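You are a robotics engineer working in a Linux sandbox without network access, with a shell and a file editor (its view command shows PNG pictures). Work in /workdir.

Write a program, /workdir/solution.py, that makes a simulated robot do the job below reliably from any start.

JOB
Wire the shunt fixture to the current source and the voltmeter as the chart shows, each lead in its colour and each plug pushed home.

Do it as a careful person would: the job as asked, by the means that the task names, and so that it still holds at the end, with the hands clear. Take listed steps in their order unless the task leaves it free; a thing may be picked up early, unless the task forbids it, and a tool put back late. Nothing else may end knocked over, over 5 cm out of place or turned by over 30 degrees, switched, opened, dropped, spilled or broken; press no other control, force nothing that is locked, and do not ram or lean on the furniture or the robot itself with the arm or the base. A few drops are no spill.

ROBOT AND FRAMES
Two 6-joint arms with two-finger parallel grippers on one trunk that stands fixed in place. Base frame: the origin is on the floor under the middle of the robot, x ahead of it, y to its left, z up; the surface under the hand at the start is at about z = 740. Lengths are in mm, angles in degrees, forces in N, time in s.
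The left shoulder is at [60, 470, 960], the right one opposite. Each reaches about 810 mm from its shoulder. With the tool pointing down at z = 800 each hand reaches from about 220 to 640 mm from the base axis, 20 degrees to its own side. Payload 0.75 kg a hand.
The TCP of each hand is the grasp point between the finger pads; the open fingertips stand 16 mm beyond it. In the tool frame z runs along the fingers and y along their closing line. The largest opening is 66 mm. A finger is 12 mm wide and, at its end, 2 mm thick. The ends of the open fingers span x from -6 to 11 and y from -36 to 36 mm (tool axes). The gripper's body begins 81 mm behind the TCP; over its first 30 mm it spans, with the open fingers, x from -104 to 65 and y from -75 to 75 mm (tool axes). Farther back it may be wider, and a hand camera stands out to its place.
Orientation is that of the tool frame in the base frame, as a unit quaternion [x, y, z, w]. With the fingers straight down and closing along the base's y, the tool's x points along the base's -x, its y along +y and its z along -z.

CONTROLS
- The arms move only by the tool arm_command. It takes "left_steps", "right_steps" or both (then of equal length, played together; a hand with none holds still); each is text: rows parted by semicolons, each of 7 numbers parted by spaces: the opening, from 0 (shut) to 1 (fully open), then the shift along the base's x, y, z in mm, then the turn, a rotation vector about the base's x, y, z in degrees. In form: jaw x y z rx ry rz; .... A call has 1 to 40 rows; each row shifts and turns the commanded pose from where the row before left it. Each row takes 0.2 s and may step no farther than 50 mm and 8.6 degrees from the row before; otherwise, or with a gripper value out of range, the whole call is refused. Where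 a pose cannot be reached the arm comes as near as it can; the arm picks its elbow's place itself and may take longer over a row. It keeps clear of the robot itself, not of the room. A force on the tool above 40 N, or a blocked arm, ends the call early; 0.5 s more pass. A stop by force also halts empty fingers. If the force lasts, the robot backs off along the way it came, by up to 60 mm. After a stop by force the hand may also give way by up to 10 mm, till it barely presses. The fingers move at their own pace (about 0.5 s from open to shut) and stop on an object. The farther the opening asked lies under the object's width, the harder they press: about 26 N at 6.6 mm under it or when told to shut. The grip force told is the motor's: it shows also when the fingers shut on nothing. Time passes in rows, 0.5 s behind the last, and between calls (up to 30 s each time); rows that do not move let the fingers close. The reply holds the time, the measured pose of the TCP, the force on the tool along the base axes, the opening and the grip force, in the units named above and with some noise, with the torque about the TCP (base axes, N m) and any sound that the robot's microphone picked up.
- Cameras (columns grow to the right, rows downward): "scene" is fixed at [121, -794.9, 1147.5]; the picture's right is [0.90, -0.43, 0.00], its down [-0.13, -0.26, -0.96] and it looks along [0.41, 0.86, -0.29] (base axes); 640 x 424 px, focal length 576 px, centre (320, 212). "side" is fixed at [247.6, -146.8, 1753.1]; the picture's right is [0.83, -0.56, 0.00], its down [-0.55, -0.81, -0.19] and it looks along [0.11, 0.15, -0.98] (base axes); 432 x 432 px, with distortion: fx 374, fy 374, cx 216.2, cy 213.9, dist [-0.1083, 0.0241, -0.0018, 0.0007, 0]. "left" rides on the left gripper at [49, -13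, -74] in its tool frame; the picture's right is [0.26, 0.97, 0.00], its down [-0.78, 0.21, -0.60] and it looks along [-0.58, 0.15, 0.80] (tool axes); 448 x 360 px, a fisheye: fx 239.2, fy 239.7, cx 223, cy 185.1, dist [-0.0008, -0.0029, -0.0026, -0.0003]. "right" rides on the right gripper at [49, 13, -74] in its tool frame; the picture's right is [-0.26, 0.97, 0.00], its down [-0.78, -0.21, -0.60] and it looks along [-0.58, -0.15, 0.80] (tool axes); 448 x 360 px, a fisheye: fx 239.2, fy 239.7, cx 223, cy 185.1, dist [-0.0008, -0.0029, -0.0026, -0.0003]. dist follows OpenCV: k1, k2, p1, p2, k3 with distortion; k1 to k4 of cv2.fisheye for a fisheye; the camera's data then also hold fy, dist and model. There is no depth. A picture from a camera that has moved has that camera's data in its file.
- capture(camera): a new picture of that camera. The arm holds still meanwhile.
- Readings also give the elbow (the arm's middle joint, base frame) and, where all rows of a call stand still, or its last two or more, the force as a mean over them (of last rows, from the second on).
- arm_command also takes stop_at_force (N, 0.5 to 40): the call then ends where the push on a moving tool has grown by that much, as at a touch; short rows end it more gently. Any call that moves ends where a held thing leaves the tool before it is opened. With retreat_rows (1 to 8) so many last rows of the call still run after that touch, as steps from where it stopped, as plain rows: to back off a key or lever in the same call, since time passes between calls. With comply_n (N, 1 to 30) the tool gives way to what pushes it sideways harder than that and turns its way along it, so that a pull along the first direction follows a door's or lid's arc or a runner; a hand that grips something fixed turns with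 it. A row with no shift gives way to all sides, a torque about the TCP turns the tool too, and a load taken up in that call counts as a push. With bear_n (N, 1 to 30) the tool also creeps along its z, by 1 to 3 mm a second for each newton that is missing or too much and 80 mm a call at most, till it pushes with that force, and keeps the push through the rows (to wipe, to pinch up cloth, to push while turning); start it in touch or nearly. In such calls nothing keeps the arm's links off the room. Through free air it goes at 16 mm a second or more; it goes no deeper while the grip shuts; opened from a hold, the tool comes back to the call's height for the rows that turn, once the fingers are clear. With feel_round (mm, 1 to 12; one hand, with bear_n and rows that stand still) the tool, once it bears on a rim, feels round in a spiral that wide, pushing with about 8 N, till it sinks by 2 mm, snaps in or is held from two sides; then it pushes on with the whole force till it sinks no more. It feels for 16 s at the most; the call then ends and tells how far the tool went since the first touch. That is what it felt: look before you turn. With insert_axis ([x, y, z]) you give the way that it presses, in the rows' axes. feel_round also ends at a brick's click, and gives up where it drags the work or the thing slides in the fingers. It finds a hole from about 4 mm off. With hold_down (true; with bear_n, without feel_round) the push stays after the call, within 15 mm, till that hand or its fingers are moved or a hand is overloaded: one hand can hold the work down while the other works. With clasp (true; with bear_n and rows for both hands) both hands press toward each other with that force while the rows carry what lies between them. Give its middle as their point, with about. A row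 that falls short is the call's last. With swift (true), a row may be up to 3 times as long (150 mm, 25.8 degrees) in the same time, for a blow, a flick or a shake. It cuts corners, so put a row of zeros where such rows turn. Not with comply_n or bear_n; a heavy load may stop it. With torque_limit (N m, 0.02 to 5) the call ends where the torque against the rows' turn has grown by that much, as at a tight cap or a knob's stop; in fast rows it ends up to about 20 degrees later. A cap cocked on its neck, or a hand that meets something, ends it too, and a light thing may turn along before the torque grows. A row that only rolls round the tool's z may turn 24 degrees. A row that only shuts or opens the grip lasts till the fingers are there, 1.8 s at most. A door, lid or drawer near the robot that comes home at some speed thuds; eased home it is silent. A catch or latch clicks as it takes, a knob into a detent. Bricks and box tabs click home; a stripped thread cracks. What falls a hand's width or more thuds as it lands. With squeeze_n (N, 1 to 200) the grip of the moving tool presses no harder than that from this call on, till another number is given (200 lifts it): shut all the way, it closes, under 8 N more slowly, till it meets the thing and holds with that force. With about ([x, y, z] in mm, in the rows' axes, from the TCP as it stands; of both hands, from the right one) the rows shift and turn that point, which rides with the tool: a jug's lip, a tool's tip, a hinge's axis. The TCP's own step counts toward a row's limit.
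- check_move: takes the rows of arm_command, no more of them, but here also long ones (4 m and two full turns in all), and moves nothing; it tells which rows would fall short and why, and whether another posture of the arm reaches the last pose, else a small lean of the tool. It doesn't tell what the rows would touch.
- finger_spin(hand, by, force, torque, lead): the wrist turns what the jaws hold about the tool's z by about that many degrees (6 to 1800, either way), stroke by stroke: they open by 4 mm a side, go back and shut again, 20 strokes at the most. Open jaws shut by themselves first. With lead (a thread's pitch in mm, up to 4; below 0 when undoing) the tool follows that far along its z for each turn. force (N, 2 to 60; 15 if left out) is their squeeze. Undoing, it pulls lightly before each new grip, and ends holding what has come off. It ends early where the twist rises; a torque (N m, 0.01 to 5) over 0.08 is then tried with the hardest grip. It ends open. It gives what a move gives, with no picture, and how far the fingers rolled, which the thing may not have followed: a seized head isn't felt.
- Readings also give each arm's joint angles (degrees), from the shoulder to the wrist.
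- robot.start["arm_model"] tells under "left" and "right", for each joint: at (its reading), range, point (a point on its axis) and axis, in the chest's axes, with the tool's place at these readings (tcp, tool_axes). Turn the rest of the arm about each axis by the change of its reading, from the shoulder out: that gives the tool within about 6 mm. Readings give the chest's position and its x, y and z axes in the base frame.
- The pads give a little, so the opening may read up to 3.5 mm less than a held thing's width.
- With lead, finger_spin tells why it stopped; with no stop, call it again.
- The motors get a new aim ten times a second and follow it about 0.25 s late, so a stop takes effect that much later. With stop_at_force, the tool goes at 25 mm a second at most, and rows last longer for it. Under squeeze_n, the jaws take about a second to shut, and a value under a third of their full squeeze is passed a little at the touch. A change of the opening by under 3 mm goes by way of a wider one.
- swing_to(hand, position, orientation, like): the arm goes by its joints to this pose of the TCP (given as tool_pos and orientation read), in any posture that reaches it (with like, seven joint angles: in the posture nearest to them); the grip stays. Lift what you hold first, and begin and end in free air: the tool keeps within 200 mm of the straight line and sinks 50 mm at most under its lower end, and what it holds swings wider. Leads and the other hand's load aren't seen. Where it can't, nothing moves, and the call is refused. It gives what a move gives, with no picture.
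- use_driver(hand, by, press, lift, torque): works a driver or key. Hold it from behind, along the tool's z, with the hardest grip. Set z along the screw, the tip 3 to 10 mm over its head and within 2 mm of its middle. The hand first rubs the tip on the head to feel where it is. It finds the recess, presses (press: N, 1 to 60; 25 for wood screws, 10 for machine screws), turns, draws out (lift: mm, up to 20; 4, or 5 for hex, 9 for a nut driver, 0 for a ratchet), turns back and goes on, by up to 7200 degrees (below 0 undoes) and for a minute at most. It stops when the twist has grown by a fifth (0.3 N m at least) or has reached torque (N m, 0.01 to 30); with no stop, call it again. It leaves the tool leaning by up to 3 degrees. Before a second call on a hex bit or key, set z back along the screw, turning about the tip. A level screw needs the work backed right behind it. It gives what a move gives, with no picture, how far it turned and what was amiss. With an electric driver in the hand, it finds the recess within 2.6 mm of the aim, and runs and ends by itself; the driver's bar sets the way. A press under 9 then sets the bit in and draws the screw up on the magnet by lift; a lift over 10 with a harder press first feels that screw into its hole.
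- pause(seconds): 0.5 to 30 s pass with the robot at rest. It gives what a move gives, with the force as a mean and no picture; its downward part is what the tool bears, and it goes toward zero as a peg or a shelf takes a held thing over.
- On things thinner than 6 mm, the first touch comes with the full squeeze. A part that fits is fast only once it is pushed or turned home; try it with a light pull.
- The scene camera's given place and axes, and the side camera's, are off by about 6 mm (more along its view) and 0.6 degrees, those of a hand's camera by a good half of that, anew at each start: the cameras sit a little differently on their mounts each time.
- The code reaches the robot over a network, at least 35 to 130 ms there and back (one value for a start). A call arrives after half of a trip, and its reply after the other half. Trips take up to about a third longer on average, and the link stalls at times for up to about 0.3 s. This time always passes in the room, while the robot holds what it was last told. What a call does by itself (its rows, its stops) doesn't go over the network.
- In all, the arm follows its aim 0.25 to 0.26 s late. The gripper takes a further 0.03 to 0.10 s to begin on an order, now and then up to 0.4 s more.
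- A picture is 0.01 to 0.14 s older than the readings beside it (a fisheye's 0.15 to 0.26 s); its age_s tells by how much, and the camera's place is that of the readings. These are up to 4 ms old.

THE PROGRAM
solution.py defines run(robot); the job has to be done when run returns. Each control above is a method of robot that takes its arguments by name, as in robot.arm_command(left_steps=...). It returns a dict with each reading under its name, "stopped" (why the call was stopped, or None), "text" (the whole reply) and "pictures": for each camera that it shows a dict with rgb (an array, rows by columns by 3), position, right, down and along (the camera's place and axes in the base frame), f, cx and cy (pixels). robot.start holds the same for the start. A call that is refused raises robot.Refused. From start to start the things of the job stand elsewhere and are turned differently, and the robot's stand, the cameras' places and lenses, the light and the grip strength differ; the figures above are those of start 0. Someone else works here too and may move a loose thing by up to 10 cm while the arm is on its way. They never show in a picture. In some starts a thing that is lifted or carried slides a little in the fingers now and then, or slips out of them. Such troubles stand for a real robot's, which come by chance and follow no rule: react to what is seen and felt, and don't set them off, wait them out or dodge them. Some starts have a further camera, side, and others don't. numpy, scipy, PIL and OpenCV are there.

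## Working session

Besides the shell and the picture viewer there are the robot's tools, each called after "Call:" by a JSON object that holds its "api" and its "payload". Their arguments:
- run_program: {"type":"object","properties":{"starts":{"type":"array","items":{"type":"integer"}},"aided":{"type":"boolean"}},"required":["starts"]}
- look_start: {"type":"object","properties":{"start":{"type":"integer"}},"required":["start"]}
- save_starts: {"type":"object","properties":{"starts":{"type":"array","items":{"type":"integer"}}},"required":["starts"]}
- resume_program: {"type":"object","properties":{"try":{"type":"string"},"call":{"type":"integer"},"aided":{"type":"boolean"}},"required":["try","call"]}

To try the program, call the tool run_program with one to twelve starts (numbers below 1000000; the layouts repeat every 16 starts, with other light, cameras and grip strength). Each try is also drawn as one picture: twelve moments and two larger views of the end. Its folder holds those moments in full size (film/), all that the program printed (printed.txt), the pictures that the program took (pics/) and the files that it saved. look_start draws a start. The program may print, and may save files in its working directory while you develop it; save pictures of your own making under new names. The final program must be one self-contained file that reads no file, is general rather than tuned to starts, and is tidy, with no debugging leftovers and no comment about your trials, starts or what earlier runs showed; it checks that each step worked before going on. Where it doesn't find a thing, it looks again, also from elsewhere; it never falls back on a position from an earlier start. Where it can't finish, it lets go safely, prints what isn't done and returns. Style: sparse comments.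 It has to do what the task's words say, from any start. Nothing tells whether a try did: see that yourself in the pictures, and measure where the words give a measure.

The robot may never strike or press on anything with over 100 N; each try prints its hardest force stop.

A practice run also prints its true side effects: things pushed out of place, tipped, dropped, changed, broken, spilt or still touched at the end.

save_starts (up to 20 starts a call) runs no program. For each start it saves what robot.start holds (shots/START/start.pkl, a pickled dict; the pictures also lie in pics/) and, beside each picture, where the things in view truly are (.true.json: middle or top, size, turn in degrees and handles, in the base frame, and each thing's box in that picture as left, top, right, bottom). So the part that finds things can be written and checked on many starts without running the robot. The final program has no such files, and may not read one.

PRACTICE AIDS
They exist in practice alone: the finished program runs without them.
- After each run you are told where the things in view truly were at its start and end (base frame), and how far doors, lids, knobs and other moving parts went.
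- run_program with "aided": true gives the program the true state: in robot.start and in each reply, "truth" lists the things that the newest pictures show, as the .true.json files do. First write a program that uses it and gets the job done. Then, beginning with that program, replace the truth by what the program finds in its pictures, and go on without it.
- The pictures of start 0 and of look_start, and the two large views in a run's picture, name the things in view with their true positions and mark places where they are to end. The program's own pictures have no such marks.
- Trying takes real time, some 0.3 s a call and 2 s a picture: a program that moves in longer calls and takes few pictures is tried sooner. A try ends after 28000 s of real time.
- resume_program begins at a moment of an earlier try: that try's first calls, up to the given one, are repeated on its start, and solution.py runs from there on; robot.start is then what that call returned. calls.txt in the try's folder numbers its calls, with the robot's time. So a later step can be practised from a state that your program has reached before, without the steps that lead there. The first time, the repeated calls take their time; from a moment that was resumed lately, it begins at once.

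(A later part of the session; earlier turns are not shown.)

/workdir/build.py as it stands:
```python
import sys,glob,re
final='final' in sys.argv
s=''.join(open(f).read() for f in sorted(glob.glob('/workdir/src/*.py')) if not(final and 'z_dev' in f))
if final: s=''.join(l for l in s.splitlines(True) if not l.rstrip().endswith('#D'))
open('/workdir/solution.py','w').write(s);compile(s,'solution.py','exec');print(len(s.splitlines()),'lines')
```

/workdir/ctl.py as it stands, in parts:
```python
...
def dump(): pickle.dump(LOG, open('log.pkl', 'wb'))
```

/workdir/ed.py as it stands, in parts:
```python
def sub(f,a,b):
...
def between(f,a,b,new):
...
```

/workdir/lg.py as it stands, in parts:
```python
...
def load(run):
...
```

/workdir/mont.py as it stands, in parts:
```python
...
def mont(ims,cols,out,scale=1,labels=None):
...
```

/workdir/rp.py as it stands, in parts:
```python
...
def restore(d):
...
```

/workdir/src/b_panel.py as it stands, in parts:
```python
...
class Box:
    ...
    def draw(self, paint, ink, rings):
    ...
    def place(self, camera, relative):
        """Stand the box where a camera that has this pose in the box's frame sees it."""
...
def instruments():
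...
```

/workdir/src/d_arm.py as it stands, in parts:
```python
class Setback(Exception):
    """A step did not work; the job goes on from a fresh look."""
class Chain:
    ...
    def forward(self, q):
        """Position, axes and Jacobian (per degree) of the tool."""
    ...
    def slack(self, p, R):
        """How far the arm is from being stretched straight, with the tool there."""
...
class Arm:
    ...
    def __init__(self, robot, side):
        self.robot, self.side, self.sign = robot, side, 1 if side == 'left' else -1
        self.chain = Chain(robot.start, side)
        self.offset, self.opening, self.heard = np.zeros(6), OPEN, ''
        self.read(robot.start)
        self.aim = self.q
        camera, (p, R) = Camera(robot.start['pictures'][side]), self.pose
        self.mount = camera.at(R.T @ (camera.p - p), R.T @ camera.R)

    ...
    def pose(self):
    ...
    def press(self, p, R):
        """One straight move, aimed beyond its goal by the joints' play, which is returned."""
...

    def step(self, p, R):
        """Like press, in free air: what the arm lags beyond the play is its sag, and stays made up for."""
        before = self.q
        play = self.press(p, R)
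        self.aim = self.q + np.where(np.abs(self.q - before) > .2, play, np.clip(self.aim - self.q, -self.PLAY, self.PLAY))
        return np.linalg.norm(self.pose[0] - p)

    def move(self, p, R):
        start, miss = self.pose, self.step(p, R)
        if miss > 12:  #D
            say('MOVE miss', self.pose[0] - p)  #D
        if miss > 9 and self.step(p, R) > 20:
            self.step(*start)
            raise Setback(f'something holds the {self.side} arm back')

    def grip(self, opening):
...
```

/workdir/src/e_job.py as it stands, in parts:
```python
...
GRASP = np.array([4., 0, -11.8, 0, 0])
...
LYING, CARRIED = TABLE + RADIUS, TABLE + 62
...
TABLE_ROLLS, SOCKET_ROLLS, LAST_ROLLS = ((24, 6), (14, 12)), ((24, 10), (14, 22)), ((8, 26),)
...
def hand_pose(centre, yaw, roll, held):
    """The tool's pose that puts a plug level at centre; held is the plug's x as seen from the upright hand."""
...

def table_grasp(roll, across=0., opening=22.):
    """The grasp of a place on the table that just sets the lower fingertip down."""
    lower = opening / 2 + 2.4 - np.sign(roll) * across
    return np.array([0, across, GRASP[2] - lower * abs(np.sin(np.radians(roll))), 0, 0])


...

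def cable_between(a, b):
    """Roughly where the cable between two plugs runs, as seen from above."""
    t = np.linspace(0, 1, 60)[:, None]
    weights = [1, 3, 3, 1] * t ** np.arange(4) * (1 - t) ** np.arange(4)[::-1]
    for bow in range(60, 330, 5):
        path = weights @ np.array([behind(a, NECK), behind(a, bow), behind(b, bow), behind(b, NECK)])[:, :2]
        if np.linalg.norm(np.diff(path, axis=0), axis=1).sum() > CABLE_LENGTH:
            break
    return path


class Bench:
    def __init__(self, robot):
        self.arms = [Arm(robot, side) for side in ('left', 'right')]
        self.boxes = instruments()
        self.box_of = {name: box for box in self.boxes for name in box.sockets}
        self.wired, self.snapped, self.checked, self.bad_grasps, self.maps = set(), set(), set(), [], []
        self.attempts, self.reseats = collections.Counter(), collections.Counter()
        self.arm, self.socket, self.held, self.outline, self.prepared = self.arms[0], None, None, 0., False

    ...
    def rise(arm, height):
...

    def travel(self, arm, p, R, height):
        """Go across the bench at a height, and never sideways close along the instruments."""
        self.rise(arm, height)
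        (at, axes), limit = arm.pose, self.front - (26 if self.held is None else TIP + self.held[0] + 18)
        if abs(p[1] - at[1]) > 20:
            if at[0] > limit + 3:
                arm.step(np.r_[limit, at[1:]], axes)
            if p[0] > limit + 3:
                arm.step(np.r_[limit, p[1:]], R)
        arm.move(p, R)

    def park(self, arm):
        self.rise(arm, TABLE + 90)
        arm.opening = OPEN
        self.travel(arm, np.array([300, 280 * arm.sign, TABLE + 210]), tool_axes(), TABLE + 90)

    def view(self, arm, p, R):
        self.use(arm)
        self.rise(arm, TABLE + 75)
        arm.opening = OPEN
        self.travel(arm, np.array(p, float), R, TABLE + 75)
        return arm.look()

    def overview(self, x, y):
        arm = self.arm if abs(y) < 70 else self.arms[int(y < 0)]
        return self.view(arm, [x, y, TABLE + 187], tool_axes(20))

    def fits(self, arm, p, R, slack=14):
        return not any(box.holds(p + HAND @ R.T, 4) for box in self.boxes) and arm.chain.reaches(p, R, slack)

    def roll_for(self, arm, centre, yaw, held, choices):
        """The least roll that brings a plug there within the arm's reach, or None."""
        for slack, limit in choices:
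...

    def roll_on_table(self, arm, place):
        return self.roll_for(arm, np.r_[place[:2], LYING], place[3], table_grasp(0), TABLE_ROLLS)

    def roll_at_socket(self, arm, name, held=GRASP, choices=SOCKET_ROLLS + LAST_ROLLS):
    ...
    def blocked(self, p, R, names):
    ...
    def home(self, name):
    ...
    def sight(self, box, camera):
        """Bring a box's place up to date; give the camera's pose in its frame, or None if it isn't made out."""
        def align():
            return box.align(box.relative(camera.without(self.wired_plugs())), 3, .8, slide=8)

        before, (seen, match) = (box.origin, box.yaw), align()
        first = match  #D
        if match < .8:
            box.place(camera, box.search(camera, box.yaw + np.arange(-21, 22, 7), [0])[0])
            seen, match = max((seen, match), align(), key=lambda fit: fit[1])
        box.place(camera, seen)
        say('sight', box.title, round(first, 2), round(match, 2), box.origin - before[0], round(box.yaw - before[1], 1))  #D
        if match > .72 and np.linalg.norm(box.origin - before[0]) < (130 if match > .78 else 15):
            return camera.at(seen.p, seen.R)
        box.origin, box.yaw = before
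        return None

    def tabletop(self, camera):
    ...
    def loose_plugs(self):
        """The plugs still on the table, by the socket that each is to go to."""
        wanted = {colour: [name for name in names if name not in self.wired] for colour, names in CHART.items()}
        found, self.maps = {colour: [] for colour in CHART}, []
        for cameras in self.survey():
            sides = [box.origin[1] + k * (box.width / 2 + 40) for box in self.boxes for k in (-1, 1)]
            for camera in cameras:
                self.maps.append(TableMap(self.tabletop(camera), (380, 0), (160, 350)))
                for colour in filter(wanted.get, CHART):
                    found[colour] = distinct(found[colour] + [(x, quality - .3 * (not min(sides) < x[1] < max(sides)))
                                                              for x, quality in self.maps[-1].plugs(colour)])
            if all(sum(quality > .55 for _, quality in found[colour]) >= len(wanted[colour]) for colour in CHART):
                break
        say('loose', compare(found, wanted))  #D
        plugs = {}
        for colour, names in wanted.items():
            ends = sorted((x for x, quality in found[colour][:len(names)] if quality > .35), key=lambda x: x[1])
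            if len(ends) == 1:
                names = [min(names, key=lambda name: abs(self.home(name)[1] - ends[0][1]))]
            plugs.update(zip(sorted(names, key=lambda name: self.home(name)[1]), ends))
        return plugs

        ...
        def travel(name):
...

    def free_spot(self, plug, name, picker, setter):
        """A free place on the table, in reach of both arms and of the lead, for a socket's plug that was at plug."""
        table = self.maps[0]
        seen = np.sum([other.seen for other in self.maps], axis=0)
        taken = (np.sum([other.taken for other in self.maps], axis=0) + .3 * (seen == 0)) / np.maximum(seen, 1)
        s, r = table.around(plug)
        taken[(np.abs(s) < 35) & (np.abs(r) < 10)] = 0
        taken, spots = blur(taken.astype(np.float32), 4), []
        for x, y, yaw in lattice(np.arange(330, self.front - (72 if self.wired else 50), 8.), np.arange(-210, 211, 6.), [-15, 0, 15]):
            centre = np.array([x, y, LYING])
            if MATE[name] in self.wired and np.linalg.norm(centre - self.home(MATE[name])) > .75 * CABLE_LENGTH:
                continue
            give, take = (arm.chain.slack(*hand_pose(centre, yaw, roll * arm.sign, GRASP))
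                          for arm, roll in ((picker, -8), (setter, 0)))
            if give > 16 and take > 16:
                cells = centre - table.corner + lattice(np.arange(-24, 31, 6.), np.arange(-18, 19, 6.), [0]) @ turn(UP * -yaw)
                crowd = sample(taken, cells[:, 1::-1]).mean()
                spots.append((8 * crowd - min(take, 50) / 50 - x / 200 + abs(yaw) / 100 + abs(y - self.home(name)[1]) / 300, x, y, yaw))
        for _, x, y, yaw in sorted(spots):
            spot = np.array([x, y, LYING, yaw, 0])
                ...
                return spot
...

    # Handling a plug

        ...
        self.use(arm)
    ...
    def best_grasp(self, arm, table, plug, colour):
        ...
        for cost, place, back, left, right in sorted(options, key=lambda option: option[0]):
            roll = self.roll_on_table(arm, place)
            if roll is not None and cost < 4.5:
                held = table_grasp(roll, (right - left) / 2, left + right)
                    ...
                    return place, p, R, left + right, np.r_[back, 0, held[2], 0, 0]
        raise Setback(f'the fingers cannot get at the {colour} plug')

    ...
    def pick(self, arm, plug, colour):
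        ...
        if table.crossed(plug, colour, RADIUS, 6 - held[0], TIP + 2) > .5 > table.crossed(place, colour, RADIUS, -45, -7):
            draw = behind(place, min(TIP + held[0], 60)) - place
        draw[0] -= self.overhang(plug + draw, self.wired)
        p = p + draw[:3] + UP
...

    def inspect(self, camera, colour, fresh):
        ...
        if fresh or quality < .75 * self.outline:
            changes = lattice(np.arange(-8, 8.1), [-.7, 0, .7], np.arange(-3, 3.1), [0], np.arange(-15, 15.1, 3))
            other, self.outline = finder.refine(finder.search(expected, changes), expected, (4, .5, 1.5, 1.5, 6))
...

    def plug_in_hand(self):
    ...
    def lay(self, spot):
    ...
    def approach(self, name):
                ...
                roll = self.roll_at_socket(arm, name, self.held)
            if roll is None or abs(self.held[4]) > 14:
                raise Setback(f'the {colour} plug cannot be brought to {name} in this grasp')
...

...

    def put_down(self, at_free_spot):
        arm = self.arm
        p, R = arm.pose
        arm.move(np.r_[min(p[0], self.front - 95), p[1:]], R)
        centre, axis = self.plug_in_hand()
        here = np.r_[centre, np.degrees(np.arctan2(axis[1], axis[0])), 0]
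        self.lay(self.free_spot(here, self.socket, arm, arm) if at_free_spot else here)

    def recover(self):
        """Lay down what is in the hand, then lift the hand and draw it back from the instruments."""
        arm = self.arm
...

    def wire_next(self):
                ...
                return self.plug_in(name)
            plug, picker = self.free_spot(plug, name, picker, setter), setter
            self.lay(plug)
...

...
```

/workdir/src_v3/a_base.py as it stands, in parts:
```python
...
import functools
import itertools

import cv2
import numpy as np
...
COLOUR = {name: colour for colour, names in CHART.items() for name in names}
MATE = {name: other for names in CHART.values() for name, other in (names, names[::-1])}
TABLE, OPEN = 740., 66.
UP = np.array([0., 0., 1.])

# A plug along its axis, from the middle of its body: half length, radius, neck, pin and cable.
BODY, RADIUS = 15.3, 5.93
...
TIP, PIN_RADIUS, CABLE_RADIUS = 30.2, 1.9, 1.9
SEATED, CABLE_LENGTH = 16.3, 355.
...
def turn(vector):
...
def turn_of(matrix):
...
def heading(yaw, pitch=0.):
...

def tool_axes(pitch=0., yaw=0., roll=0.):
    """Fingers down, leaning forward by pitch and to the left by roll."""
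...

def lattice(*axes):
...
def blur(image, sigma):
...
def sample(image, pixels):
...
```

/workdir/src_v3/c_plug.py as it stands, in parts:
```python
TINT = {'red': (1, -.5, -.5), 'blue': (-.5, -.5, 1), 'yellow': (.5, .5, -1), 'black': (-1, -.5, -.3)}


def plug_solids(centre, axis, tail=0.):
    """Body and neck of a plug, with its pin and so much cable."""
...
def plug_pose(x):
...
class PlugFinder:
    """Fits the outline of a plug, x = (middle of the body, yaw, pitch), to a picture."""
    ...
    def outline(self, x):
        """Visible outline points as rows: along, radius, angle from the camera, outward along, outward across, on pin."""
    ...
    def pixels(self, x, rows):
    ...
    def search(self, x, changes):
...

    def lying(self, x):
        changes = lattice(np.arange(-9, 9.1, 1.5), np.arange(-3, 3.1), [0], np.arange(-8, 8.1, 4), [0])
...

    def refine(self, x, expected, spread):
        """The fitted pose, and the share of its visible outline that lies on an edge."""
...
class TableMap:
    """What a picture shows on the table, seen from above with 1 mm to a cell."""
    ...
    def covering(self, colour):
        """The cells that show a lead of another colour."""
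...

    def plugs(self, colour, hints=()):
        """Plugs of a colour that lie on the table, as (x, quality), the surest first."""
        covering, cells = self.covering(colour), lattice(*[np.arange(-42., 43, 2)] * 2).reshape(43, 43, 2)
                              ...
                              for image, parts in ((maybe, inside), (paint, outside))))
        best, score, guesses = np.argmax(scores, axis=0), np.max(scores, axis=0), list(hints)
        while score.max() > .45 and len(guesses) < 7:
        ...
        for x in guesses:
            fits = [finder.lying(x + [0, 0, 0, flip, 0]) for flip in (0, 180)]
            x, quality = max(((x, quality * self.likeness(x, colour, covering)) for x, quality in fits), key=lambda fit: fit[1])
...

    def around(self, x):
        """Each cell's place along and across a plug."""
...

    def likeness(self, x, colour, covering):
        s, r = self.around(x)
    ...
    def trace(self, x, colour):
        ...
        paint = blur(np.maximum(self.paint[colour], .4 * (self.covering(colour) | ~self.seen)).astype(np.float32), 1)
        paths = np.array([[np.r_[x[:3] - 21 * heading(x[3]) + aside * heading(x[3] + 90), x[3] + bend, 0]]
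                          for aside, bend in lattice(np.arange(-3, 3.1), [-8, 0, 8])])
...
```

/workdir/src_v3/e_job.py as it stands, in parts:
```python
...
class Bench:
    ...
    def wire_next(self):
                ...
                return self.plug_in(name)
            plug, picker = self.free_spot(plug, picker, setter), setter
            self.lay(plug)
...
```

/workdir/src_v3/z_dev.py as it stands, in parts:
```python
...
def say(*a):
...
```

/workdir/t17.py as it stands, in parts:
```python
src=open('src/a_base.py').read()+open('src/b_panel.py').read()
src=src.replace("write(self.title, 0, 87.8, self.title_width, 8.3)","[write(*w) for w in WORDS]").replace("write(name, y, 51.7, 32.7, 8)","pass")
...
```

```bash
cd /workdir && cp -r src src_v4 && python3 - <<'E'
from ed import *
f='c_plug.py'
sub(f,"""'black': (-1, -.5, -.3)}
""","""'black': (-1, -.5, -.3)}
# Ways for a plug to rest, as height and pitch: flat on the table, or propped up on cables.
RESTS = ((0, 0), (4, -17), (9, -30), (8, 5), (18, 20), (18, -8))
""")
between(f,"    def lying(self, x):","    def refine(",'''    def lying(self, x, height, pitch):
        ray = self.camera.p - x[:3]
        x = x + np.r_[height * ray / ray[2], 0, pitch]
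        changes = lattice(np.arange(-9, 9.1, 1.5), np.arange(-3, 3.1), [0], np.arange(-8, 8.1, 4), [0])
        changes[:, :3] = changes[:, :3] @ turn([0, 0, -x[3]])
        x, quality = self.refine(self.search(x, changes), x, (8, 8, 5, 15, 9) if height else (8, 8, 1, 15, 3))
        x[3] = (x[3] + 180) % 360 - 180
        return x, quality * (.9 if height else 1)

''')
sub(f,'''    def plugs(self, colour, hints=()):
        """Plugs of a colour that lie on the table''','''    def plugs(self, colour, hints=(), rests=RESTS[:1]):
        """Plugs of a colour that lie on the table''')
sub(f,"score, guesses = np.argmax(scores, axis=0), np.max(scores, axis=0), list(hints)","score, guesses = np.argmax(scores, axis=0), np.max(scores, axis=0), [self.shown(x) for x in hints]")
sub(f,"fits = [finder.lying(x + [0, 0, 0, flip, 0]) for flip in (0, 180)]","fits = [finder.lying(x + [0, 0, 0, flip, 0], *rest) for flip in (0, 180) for rest in rests]")
between(f,"    def around(self, x):","    def likeness(",'''    def shown(self, x):
        """The pose that a raised plug seems to have on the table."""
        centre, axis = plug_pose(x)
        rays = np.array([centre, centre + axis]) - self.camera.p
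        centre, ahead = self.camera.p + rays * (self.corner[2] - self.camera.p[2]) / rays[:, 2:]
        return np.r_[centre, bearing(ahead - centre), 0]

    def around(self, x):
        """Each cell's place along and across a plug."""
        x = self.shown(x)
        return ((self.points - x[:3]) @ turn(UP * x[3])).transpose(2, 0, 1)[:2]

''')
sub(f,"        paths = np.array([[np.r_[x[:3] - 21","        x = self.shown(x)\n        paths = np.array([[np.r_[x[:3] - 21")
sub('a_base.py','''def tool_axes(''','''def bearing(v):
    return np.degrees(np.arctan2(v[1], v[0]))


def tool_axes(''')
E
cat > t44.py <<'E'
from rp import *
from multiprocessing import Pool
cv2.setNumThreads(1)
H=pickle.load(open('hov.pkl','rb'))
def one(d):
    B,c=restore(d);plug=d['plug']
    T=[t for t in d['T'] if t['centre'][2]<772 and np.linalg.norm(t['centre'][:2]-plug[:2])<40]
    if not T: return None
    t=min(T,key=lambda t:np.linalg.norm(t['centre'][:2]-plug[:2]));col=t['name'].split()[0]
    tm=TableMap(B.tabletop(c),plug[:2].round(),(90,90));t0=time.time()
    F=[(np.linalg.norm(x[:2]-plug[:2])-40*q,x,q) for x,q in tm.plugs(col,[plug],RESTS) if q>.42]
    if not F: return d['run'],d['i'],col,t,None,0,time.time()-t0
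    _,x,q=min(F,key=lambda f:f[0])
    return d['run'],d['i'],col,t,x,q,time.time()-t0
R=[r for r in Pool(2).map(one,H,4) if r];pickle.dump(R,open('t44.pkl','wb'))
print(len(R),np.mean([r[6] for r in R]));E=[]
for run,i,col,t,x,q,_ in R:
    if x is None: print('NONE',run,i,col,t['centre'],t['tilt']);continue
    c=x[:3]+2.3*heading(x[3],x[4]);e=np.r_[c-t['centre'],(x[3]-t['yaw'])%180-90,x[4]-(t['tilt']-90)]
    if t['centre'][2]>749 or abs(e[2])>3.5 or abs(e[4])>8 or np.hypot(*e[:2])>9: print(run,i,col[:3],t['centre'][2],t['tilt']-90,'err',e.round(0),'q%.2f'%q)
    else: E.append(e)
print(len(E),np.mean(E,0),np.std(E,0))
E
timeout 570 python3 t44.py
```

```text
(no output)
```

```bash
cd /workdir && cat > t45.py <<'E'
from rp import *
import cProfile,pstats
cv2.setNumThreads(1)
H=pickle.load(open('hov.pkl','rb'));d=[d for d in H if (d['run'],d['i'])==('012_start23',424)][0]
B,c=restore(d);plug=d['plug'];tm=TableMap(B.tabletop(c),plug[:2].round(),(90,90))
cProfile.run("r=tm.plugs('blue',[plug],RESTS)",'prof');print(r)
pstats.Stats('prof').sort_stats('cumtime').print_stats(12)
E
python3 t45.py | cut -c1-150; nproc; uptime
```

```text
[(array([420.21, -24.13, 764.82, -63.67,  -2.66]), 0.6426577111071579)]
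Mon Dec 21 21:12:57 2026    prof

         386943 function calls (386847 primitive calls) in 5.757 seconds

   Ordered by: cumulative time
   List reduced from 174 to 12 due to restriction <12>

   ncalls  tottime  percall  cumtime  percall filename:lineno(function)
        1    0.000    0.000    5.763    5.763 {built-in method builtins.exec}
        1    0.000    0.000    5.763    5.763 <string>:1(<module>)
        1    0.014    0.014    5.763    5.763 <string>:484(plugs)
       84    0.008    0.000    5.377    0.064 <string>:419(lying)
       84    0.015    0.000    2.928    0.035 <string>:413(search)
       84    0.198    0.002    2.400    0.029 <string>:428(refine)
      336    0.116    0.000    2.124    0.006 <string>:407(edge)
     1764    0.016    0.000    2.020    0.001 <string>:64(sample)
     1764    1.759    0.001    1.759    0.001 {built-in method scipy.ndimage._nd_image.geometric_transform}
     1512    0.952    0.001    1.431    0.001 <string>:390(surface)
      336    0.410    0.001    0.869    0.003 <string>:366(outline)


2
 21:12:57 up  5:24,  0 users,  load average: 1.72, 1.75, 1.19
```

```bash
cd /workdir && cat > t45.py <<'E'
from rp import *
cv2.setNumThreads(1)
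H=pickle.load(open('hov.pkl','rb'));ims=[];lab=[]
for run,i,col in (('012_start23',424,'blue'),('012_start23',632,'red'),('012_start21',262,'black')):
    d=[d for d in H if (d['run'],d['i'])==(run,i)][0]
    B,c=restore(d);plug=d['plug'];c=B.tabletop(c);tm=TableMap(c,plug[:2].round(),(90,90))
    t=min([t for t in d['T'] if t['name'].startswith(col)],key=lambda t:np.linalg.norm(t['centre'][:2]-plug[:2]))
    yaw=t['yaw']+180*round((plug[3]-t['yaw'])/180);x0=np.r_[t['centre'],yaw,t['tilt']-90];print('true',x0)
    F=PlugFinder(c,col);r=tm.plugs(col,[plug],RESTS);print(r);g=tm.shown(r[0][0])
    im=cv2.resize((c.rgb*255).astype(np.uint8),None,fx=4,fy=4,interpolation=cv2.INTER_CUBIC)
    for rest in RESTS:
        x,q=F.lying(g,*rest);print(rest,x,round(q,2),round(tm.likeness(x,col,tm.covering(col)),2))
    x=r[0][0];uv=F.pixels(x,F.outline(x))[0]
    for u in uv: cv2.circle(im,tuple((u*4+1.5).astype(int)),2,(0,255,0),-1)
    u,v=(uv.mean(0)*4).astype(int);ims.append(np.pad(im,((250,250),(250,250),(0,0)))[v:v+500,u:u+500][::-1,::-1].copy());lab.append(str(i))
mont(ims,3,'v/a.png',1,lab)
E
python3 t45.py
```

```text
true [420. -30. 762.  26.  21.]
[(array([420.21, -24.13, 764.82, -63.67,  -2.66]), 0.6426577111071579)]
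(0, 0) [422.8  -28.99 748.53 -63.83   0.16] 0.61 0.64
(4, -17) [420.26 -23.99 760.55 -63.43  -8.42] 0.61 0.72
(9, -30) [419.61 -22.67 761.22 -63.18 -17.58] 0.58 0.68
(8, 5) [420.38 -24.34 761.96 -63.77   8.36] 0.69 0.8
(18, 20) [420.28 -24.09 762.44 -63.78  18.87] 0.71 0.8
(18, -8) [420.27 -24.24 764.29 -63.69  -0.32] 0.68 0.86
true [ 352.  -98.  755. -121.  -31.]
[(array([350.94, -97.27, 751.76, -40.25, -29.31]), 0.8276422231543976)]
(0, 0) [ 349.09 -100.15  745.72  -22.93   -3.42] 0.43 1.0
(4, -17) [350.47 -97.07 751.69 -37.82 -26.68] 0.74 1.0
(9, -30) [349.21 -95.75 753.44 -34.13 -24.73] 0.43 1.0
(8, 5) [353.46 -98.04 752.14 -23.83  -5.14] 0.39 0.92
(18, 20) [353.08 -94.29 758.64  -8.44  23.14] 0.4 0.87
(18, -8) [352.6  -96.81 753.44 -31.85 -17.9 ] 0.43 0.95
true [413. -64. 764.  49.  17.]
[(array([408.83, -62.69, 763.61, -40.84,  13.1 ]), 0.6117206680558567)]
(0, 0) [411.54 -69.13 747.19 -43.92  -0.44] 0.52 0.63
(4, -17) [409.   -63.57 758.98 -43.28  -6.66] 0.56 0.7
(9, -30) [407.91 -62.18 761.33 -44.5  -15.99] 0.54 0.69
(8, 5) [409.18 -63.41 761.34 -42.03   4.65] 0.62 0.75
(18, 20) [408.78 -62.53 763.83 -40.18  16.69] 0.62 0.77
(18, -8) [409.03 -63.14 761.76 -42.24   2.28] 0.64 0.75
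```

View /workdir/v/a.png

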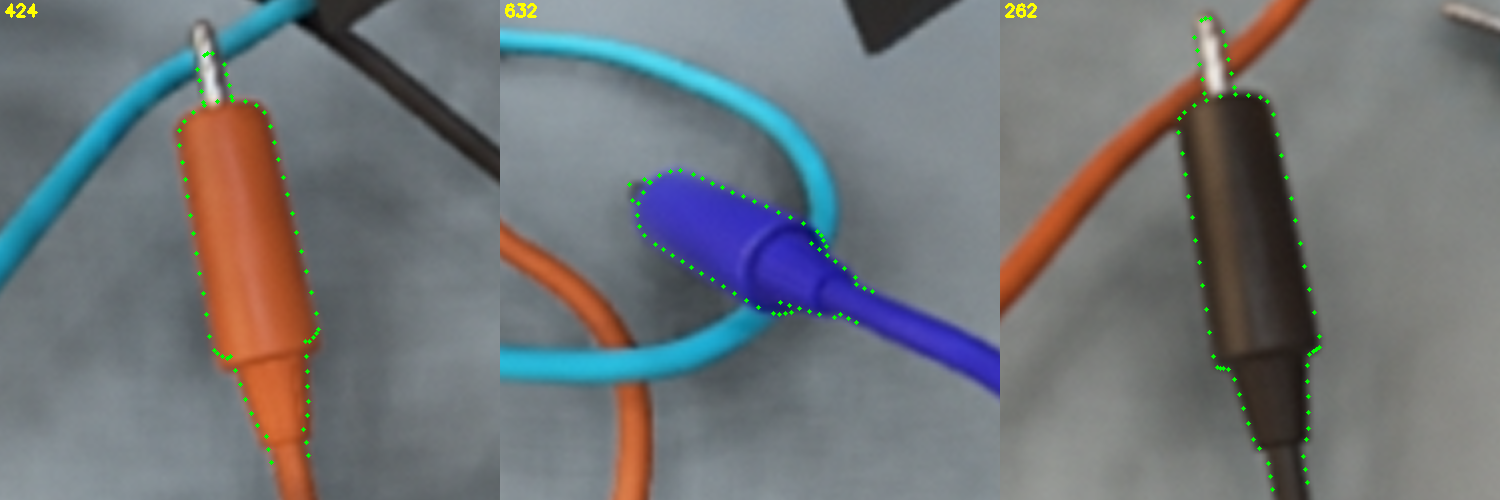

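```bash
cd /workdir && python3 - <<'E'
from ed import *
f='c_plug.py'
between(f,"    def lying(self, x, height, pitch):","    def refine(",'''    def lying(self, x, height, pitch):
        ray = self.camera.p - x[:3]
        x = x + np.r_[height * ray / ray[2], 0, pitch]
        changes = lattice(np.arange(-9, 9.1, 1.5), np.arange(-3, 3.1), [0], np.arange(-8, 8.1, 4), [0])
        changes[:, :3] = changes[:, :3] @ turn([0, 0, -x[3]])
        x, quality = self.refine(self.search(x, changes), x, (8, 8, 5, 15, 12) if height else (8, 8, 1, 15, 3))
        x[3] = (x[3] + 180) % 360 - 180
        return x, quality * (.9 if height else 1)

''')
between(f,"    def around(self, x):","    def likeness(",'''    def around(self, x):
        """Each cell's place along and across a plug, in the plane that the plug lies in."""
        axes = turn(UP * x[3]) @ turn([0, -x[4], 0])
        eye, rays = (self.camera.p - x[:3]) @ axes, (self.points - self.camera.p) @ axes
        return (eye - rays * eye[2] / np.minimum(rays[..., 2:], -1)).transpose(2, 0, 1)[:2]

''')
sub(f,'''    def plugs(self, colour, hints=(), rests=RESTS[:1]):
        """Plugs of a colour that lie on the table, as (x, quality), the surest first."""''','''    def plugs(self, colour, hints=()):
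        """Plugs of a colour on the table, as (x, quality), the surest first; near a hint they may be propped up."""''')
between(f,"            fits = [finder.lying(x + [0, 0, 0, flip, 0], *rest)","            if quality > .35",'''            rests = RESTS if any(np.linalg.norm(x[:2] - hint[:2]) < 45 for hint in hints) else RESTS[:1]
            fits = [max((finder.lying(x + [0, 0, 0, flip, 0], *rest) for rest in rests), key=second) for flip in (0, 180)]
            x, quality = max(((x, quality * self.likeness(x, colour, covering)) for x, quality in fits), key=second)
''')
sub('a_base.py','import itertools\n','import itertools\nimport operator\n')
sub('a_base.py','UP = np.array([0., 0., 1.])\n','UP = np.array([0., 0., 1.])\nfirst, second = operator.itemgetter(0), operator.itemgetter(1)\n')
sub('e_job.py','        first = match  #D\n','        match0 = match  #D\n');sub('e_job.py','round(first, 2)','round(match0, 2)')
E
sed -i 's/\[plug\],RESTS/[plug]/' t44.py t45.py; python3 t45.py | grep -A1 true; (timeout 1500 python3 t44.py > t44.txt 2>&1 &) 
```

```text
true [420. -30. 762.  26.  21.]
[(array([420.32, -24.21, 762.3 , -63.75,   8.31]), 0.7801087996538948)]
--
true [ 352.  -98.  755. -121.  -31.]
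[(array([350.95, -97.2 , 751.85, -40.41, -29.58]), 0.5998954633111024)]
--
true [413. -64. 764.  49.  17.]
[(array([408.84, -62.69, 763.62, -40.83,  13.  ]), 0.7074702300871633)]
```

```bash
cd /workdir && python3 - <<'E'
from ed import *
f='d_arm.py'
sub(f,"self.offset, self.opening, self.heard = np.zeros(6), OPEN, ''","self.offset, self.strain, self.opening, self.heard = np.zeros(6), np.zeros(6), OPEN, ''")
between(f,"    def step(self, p, R):","    def move(",'''    def step(self, p, R):
        """Like press, in free air: what the arm lags beyond the play is its strain, and stays made up for."""
        before = self.q
        play = self.press(p, R)
        lag = self.aim - self.q
        play = np.where(np.abs(self.q - before) > .2, play, np.clip(lag, -self.PLAY, self.PLAY))
        self.aim, self.strain = self.q + play, self.strain + lag - play
        return np.linalg.norm(self.pose[0] - p)

    @property
    def drag(self):
        """How far the strain holds the tool back, seen from above."""
        return np.linalg.norm(self.chain.forward(self.q)[2][:2] @ self.strain)

''')
f='e_job.py'
between(f,"def table_grasp(","def cable_between",'''def table_grasp(roll, across=0., opening=22., pitch=0.):
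    """The grasp of a place on the table that just sets the lower fingertip down."""
    lower = opening / 2 + 2.4 - np.sign(roll) * across
    return np.array([0, across, GRASP[2] - lower * abs(np.sin(np.radians(roll))), 0, -pitch])


def behind(plug, distance):
    return plug - distance * np.r_[heading(*plug[3:]), 0, 0]


''')
sub(f,"self.attempts, self.reseats = collections.Counter(), collections.Counter()","self.attempts, self.snags, self.reseats = (collections.Counter() for _ in range(3))")
between(f,"    def travel(self, arm","    def park(",'''    def travel(self, arm, p, R, height):
        """Go across the bench at a height, and never sideways close along the instruments."""
        self.rise(arm, height)
        (at, axes), limit = arm.pose, self.front - (26 if self.held is None else TIP + self.held[0] + 44)
        stops = [(np.r_[limit, place[1:]], turned) for place, turned in ((at, axes), (p, R))
                 if abs(p[1] - at[1]) > 20 and place[0] > limit + 3]
        if self.held is not None:
            return self.carry(arm, stops + [(p, R)])
        for stop in stops:
            arm.step(*stop)
        arm.move(p, R)

    def carry(self, arm, stops):
        """Go in short steps, and turn back as soon as a caught cable drags on the soft arm."""
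        way, arm.strain = [arm.pose], np.zeros(6)
        drags = []  #D
        for p, R in stops:
            at, axes = way[-1]
            twist = turn_of(R @ axes.T)
            count = int(max(np.linalg.norm(p - at) / 25, np.linalg.norm(twist) / 15)) + 1
            for share in np.arange(1, count + 1) / count:
                way.append((at + share * (p - at), turn(share * twist) @ axes))
                arm.step(*way[-1])
                drags.append(round(arm.drag))  #D
                if arm.drag > min(15 + 8 * self.snags[self.socket], 40):
                    say('SNAG', drags)  #D
                    self.snags[self.socket] += 1
                    arm.move(*way[-4:][0])
                    raise Setback(f'the {COLOUR[self.socket]} lead is caught on the way')
        say('carry', drags)  #D

''')
sub(f,'''    def roll_on_table(self, arm, place):
        return self.roll_for(arm, np.r_[place[:2], LYING], place[3], table_grasp(0), TABLE_ROLLS)
''','''    def roll_on_table(self, arm, place, pitch=0.):
        return self.roll_for(arm, np.r_[place[:2], LYING], place[3], table_grasp(0, pitch=pitch), TABLE_ROLLS)
''')
between(f,"    def free_spot(","    # Handling a plug",'''    def free_spot(self, plug, picker, setter, near=None):
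        """A free place on the table, in reach of both arms and of the lead, for the plug that was at plug."""
        table, name = self.maps[0], self.socket
        seen = sum(other.seen for other in self.maps)
        taken = sum(other.taken - .6 * other.paint[COLOUR[name]] for other in self.maps)
        taken = np.where(seen, taken / np.maximum(seen, 1), .1)
        s, r = table.around(table.shown(plug))
        taken[(np.abs(s) < 35) & (np.abs(r) < 10)] = 0
        taken, footprint = blur(taken.astype(np.float32), 4), lattice(np.arange(-30, 49, 6.), np.arange(-18, 19, 6.), [0])
        last, spots = self.front - (72 if self.wired else 50), []
        for x, y, yaw in lattice(np.arange(322, last, 8.), np.arange(-240, 241, 6.), [-15, 0, 15]):
            centre = np.array([x, y, LYING])
            if MATE[name] in self.wired and np.linalg.norm(centre - self.home(MATE[name])) > .75 * CABLE_LENGTH:
                continue
            give, take = (arm.chain.slack(*hand_pose(centre, yaw, roll * arm.sign, GRASP))
                          for arm, roll in ((picker, -8), (setter, 0)))
            if give > 16 and take > 16:
                crowd = sample(taken, (centre - table.corner + footprint @ turn(UP * -yaw))[:, 1::-1]).mean()
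                detour = abs(y - self.home(name)[1]) / 250 if near is None else abs(y - near) / 80
                spots.append((22 * crowd + detour - min(take, 50) / 50 - x / 200 + abs(yaw) / 100, x, y, yaw))
        for cost, x, y, yaw in sorted(spots):
            spot = np.array([x, y, LYING, yaw, 0])
            if all(self.roll_on_table(arm, behind(spot, GRASP[0])) is not None for arm in (picker, setter)):
                say('spot', spot, round(cost, 2))  #D
                return spot
        raise Setback('there is no place to lay the plug')

''')
sub(f,"self.free_spot(plug, name, picker, setter), setter","self.free_spot(plug, picker, setter), setter")
between(f,"            roll = self.roll_on_table(arm, place)\n            if roll is not None and cost < 4.5:","        raise Setback(f'the fingers cannot get at",'''            centre = np.r_[place[:2], max(LYING, place[2] - 4)]
            for pitch in (place[4] - np.clip(place[4], -12, 3), 0):
                roll = self.roll_on_table(arm, place, pitch)
                if roll is None or cost > 4.5:
                    continue
                held = table_grasp(roll, (right - left) / 2, left + right, pitch)
                p, R = hand_pose(centre, place[3], roll, held)
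                if not self.blocked(p, R, self.wired):
                    say('grasp', 'cost %.2f' % cost, 'back', back, 'roll', roll, 'room %.1f %.1f' % (left, right), 'pitch %.0f' % pitch)  #D
                    return place, p, R, left + right, np.r_[back, 0, held[2] + place[2] - centre[2], 0, place[4] - pitch]
''')
sub(f,"            draw = behind(place, min(TIP + held[0], 60)) - place\n","            draw[:3] = -min(TIP + held[0], 60) * heading(place[3])\n")
sub(f,"np.arange(-3, 3.1), [0], np.arange(-15, 15.1, 3))","np.arange(-4, 4.1), [0], np.arange(-15, 15.1, 3))")
sub(f,"if roll is None or abs(self.held[4]) > 14:","if roll is None or not -18 < self.held[4] < 14:")
between(f,"    def put_down(","    def recover(",'''    def put_down(self, at_free_spot):
        arm = self.arm
        p, R = arm.pose
        if p[0] > self.front - 70:
            arm.move(np.r_[self.front - 80, p[1:]], R)
        centre, axis = self.plug_in_hand()
        here = np.r_[centre[:2], LYING, bearing(axis), 0]
        self.lay(self.free_spot(here, arm, arm, here[1]) if at_free_spot else here)

''')
E
cat t44.txt
```

```text
(no output)
```

```bash
cd /workdir && for i in $(seq 56); do [ -s t44.txt ] && break; sleep 10; done; cat t44.txt
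```

```text
308 3.309582312385757
011_start10 50 yel 746.0 0 err [ 8.  8. -0.  0. -0.] q0.97
011_start10 91 yel 746.0 0 err [ 8.  8. -0.  0. -1.] q1.00
011_start10 131 blu 746.0 0 err [ 6.  8. -0.  1.  0.] q1.00
011_start10 173 red 746.0 0 err [ 6.  7. -0.  0.  1.] q0.82
011_start10 212 red 746.0 0 err [ 7.  9. -1.  0. -2.] q0.70
011_start10 238 red 746.0 0 err [ 7.  8. -1.  0. -3.] q0.70
011_start10 323 bla 748.0 -7 err [ 6.  7. -2.  1.  2.] q0.86
011_start10 485 red 747.0 -5 err [ 7.  9. -1. -1.  1.] q0.56
011_start10 507 red 748.0 -7 err [ 6.  8. -2. -1.  2.] q1.00
011_start6 148 blu 750.0 -19 err [-5.  2. -1. -2. -2.] q0.66
011_start6 172 blu 749.0 -15 err [-4.  3. -4. -2.  4.] q0.91
011_start8 255 blu 750.0 -18 err [-0. -0. -5.  7.  7.] q0.85
011_start8 257 blu 750.0 -18 err [-3.  0. -1.  5. -1.] q0.80
011_start8 320 red 749.0 -11 err [ 2. -1. -4.  3.  4.] q0.90
012_start20 65 blu 746.0 0 err [10. -0. -0. -0. -1.] q0.94
012_start20 104 red 746.0 0 err [11.  0. -1. -0.  0.] q0.83
012_start20 130 red 746.0 0 err [10. -0. -1.  0. -1.] q0.96
012_start20 169 blu 746.0 0 err [11.  0. -0. -1. -1.] q0.90
012_start20 233 bla 747.0 -2 err [10. -0. -1.  0.  0.] q0.94
012_start20 311 red 748.0 -9 err [11. -0. -2.  2.  4.] q0.54
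012_start20 376 red 748.0 -9 err [12. -0. -3.  1.  2.] q0.96
012_start20 418 yel 746.0 0 err [11. -0.  0. -1. -1.] q0.97
012_start20 460 yel 746.0 0 err [10. -0.  0. -1. -1.] q1.00
012_start21 260 bla 764.0 17 err [-3.  1.  0.  1. -2.] q0.73
012_start21 262 bla 764.0 17 err [-2. -0.  0.  0. -4.] q0.71
012_start21 289 bla 764.0 17 err [ -2.  -1.  -3.  -0. -13.] q0.62
012_start23 348 blu 764.0 12 err [-0.  3.  1.  1. -1.] q0.76
012_start23 424 blu 762.0 21 err [  1.   4.   1.   0. -13.] q0.78
012_start23 475 blu 763.0 19 err [-0.  3.  1.  3. -3.] q0.79
012_start23 489 red 750.0 -18 err [ 3.  2. -2. -8. -1.] q0.77
012_start23 527 blu 765.0 20 err [-0.  3.  2.  5. -7.] q0.73
012_start23 529 blu 765.0 20 err [ 1.  4.  1.  3. -7.] q0.79
012_start23 544 red 750.0 -18 err [ 3.  3. -4. -7.  0.] q0.77
012_start23 570 blu 765.0 20 err [-0.  4.  1.  5. -5.] q0.68
012_start23 584 red 750.0 -16 err [ 3.  3. -3. -8. -1.] q0.76
012_start23 618 blu 765.0 19 err [ 1.  3.  1.  6. -6.] q0.63
012_start23 632 red 755.0 -31 err [ 0. -0. -4. -9.  1.] q0.60
012_start23 645 blu 765.0 19 err [ 0.  3.  1.  6. -6.] q0.73
012_start23 647 blu 765.0 19 err [ 1.  3.  1.  5. -6.] q0.73
012_start23 660 red 755.0 -31 err [ 1.  0. -3. -9.  2.] q0.59
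012_start23 662 red 755.0 -31 err [  1.   1.  -2. -11.   1.] q0.56
012_start23 664 red 755.0 -31 err [  1.   2.  -1. -10.   1.] q0.54
012_start23 689 blu 763.0 17 err [ 0.  3.  1.  7. -6.] q0.72
012_start23 691 blu 763.0 17 err [ 1.  3.  1.  6. -2.] q0.73
012_start23 716 red 755.0 -29 err [ 2. -0. -4. -6.  1.] q0.59
012_start23 718 red 755.0 -29 err [ 2.  1. -3. -8.  1.] q0.67
012_start23 720 red 755.0 -29 err [ 2.  1. -2. -8. -1.] q0.56
012_start23 744 blu 762.0 17 err [-0.  3.  2.  4. -3.] q0.65
012_start23 757 red 755.0 -30 err [  2.   2.  -1. -14.  -4.] q0.55
012_start23 769 blu 762.0 17 err [-0.  3.  2.  4. -1.] q0.62
012_start24 265 red 749.0 -15 err [ 1.  1. -4. -5.  3.] q0.95
012_start24 458 blu 750.0 -18 err [  1.   1.  -5. -24.   5.] q0.85
012_start9 293 blu 749.0 -13 err [-2.  5. -4. -4.  3.] q0.84
010_start1 224 blu 746.0 0 err [  6.  12.  -0. -12.  -1.] q0.90
010_start1 251 blu 746.0 0 err [ 2. -6.  4. -0. -3.] q0.73
010_start4 66 yel 746.0 0 err [11. -1.  0.  0.  0.] q1.00
010_start4 104 blu 746.0 0 err [11. -1.  0. -0.  1.] q0.70
010_start4 144 red 746.0 0 err [11. -1. -1.  0. -1.] q0.80
010_start4 171 bla 746.0 0 err [11. -2.  0.  0.  0.] q0.87
010_start4 191 bla 746.0 0 err [11. -1.  0.  0. -0.] q0.85
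010_start4 228 bla 746.0 0 err [ 9. -1.  0.  1. -1.] q0.83
010_start4 262 red 746.0 0 err [11. -1. -1.  0. -1.] q0.72
010_start4 302 yel 748.0 -9 err [10. -3. -2. 12.  2.] q0.93
010_start4 340 blu 746.0 0 err [11. -2. -1. -0. -2.] q0.90
010_start4 379 red 746.0 0 err [11. -0. -1.  0. -1.] q1.00
010_start5 313 red 746.0 0 err [  1.   5.  -1.   0. -12.] q0.52
010_start6 435 red 758.0 -12 err [ -1.   9. -11.  -4.  11.] q0.82
241 [-0.71  0.79 -0.21  0.19 -0.24] [3.11 2.35 0.67 0.71 1.  ]
```

```bash
cd /workdir && python3 build.py && python3 -m pyflakes solution.py 2>&1 | head; timeout 500 python3 t39.py 2>&1 | tail -4 | cut -c1-200
```

```text
1516 lines
python3.13: No module named pyflakes
13 plan COM(rr 0.1) PLUS(ll 0.1) C(rr 0.5) A(ll 0.9) D(lr 3.6) MINUS(ll 0.1) B(rr 4.6) VOLTS(rr 0.5)
14 plan PLUS(rl 1.1) A(rl 1.4) COM(rr 0.1) C(rr 0.3) D(rr 1.5) MINUS(ll 0.1) B(rr 0.5) VOLTS(rr 0.1)
15 plan B(rr 0.2) VOLTS(rr 0.1) COM(rr 1.8) PLUS(ll 0.8) A(rr 1.5) C(rr 3.3) D(lr 3.2) MINUS(ll 0.1)
3.667628049850464
```

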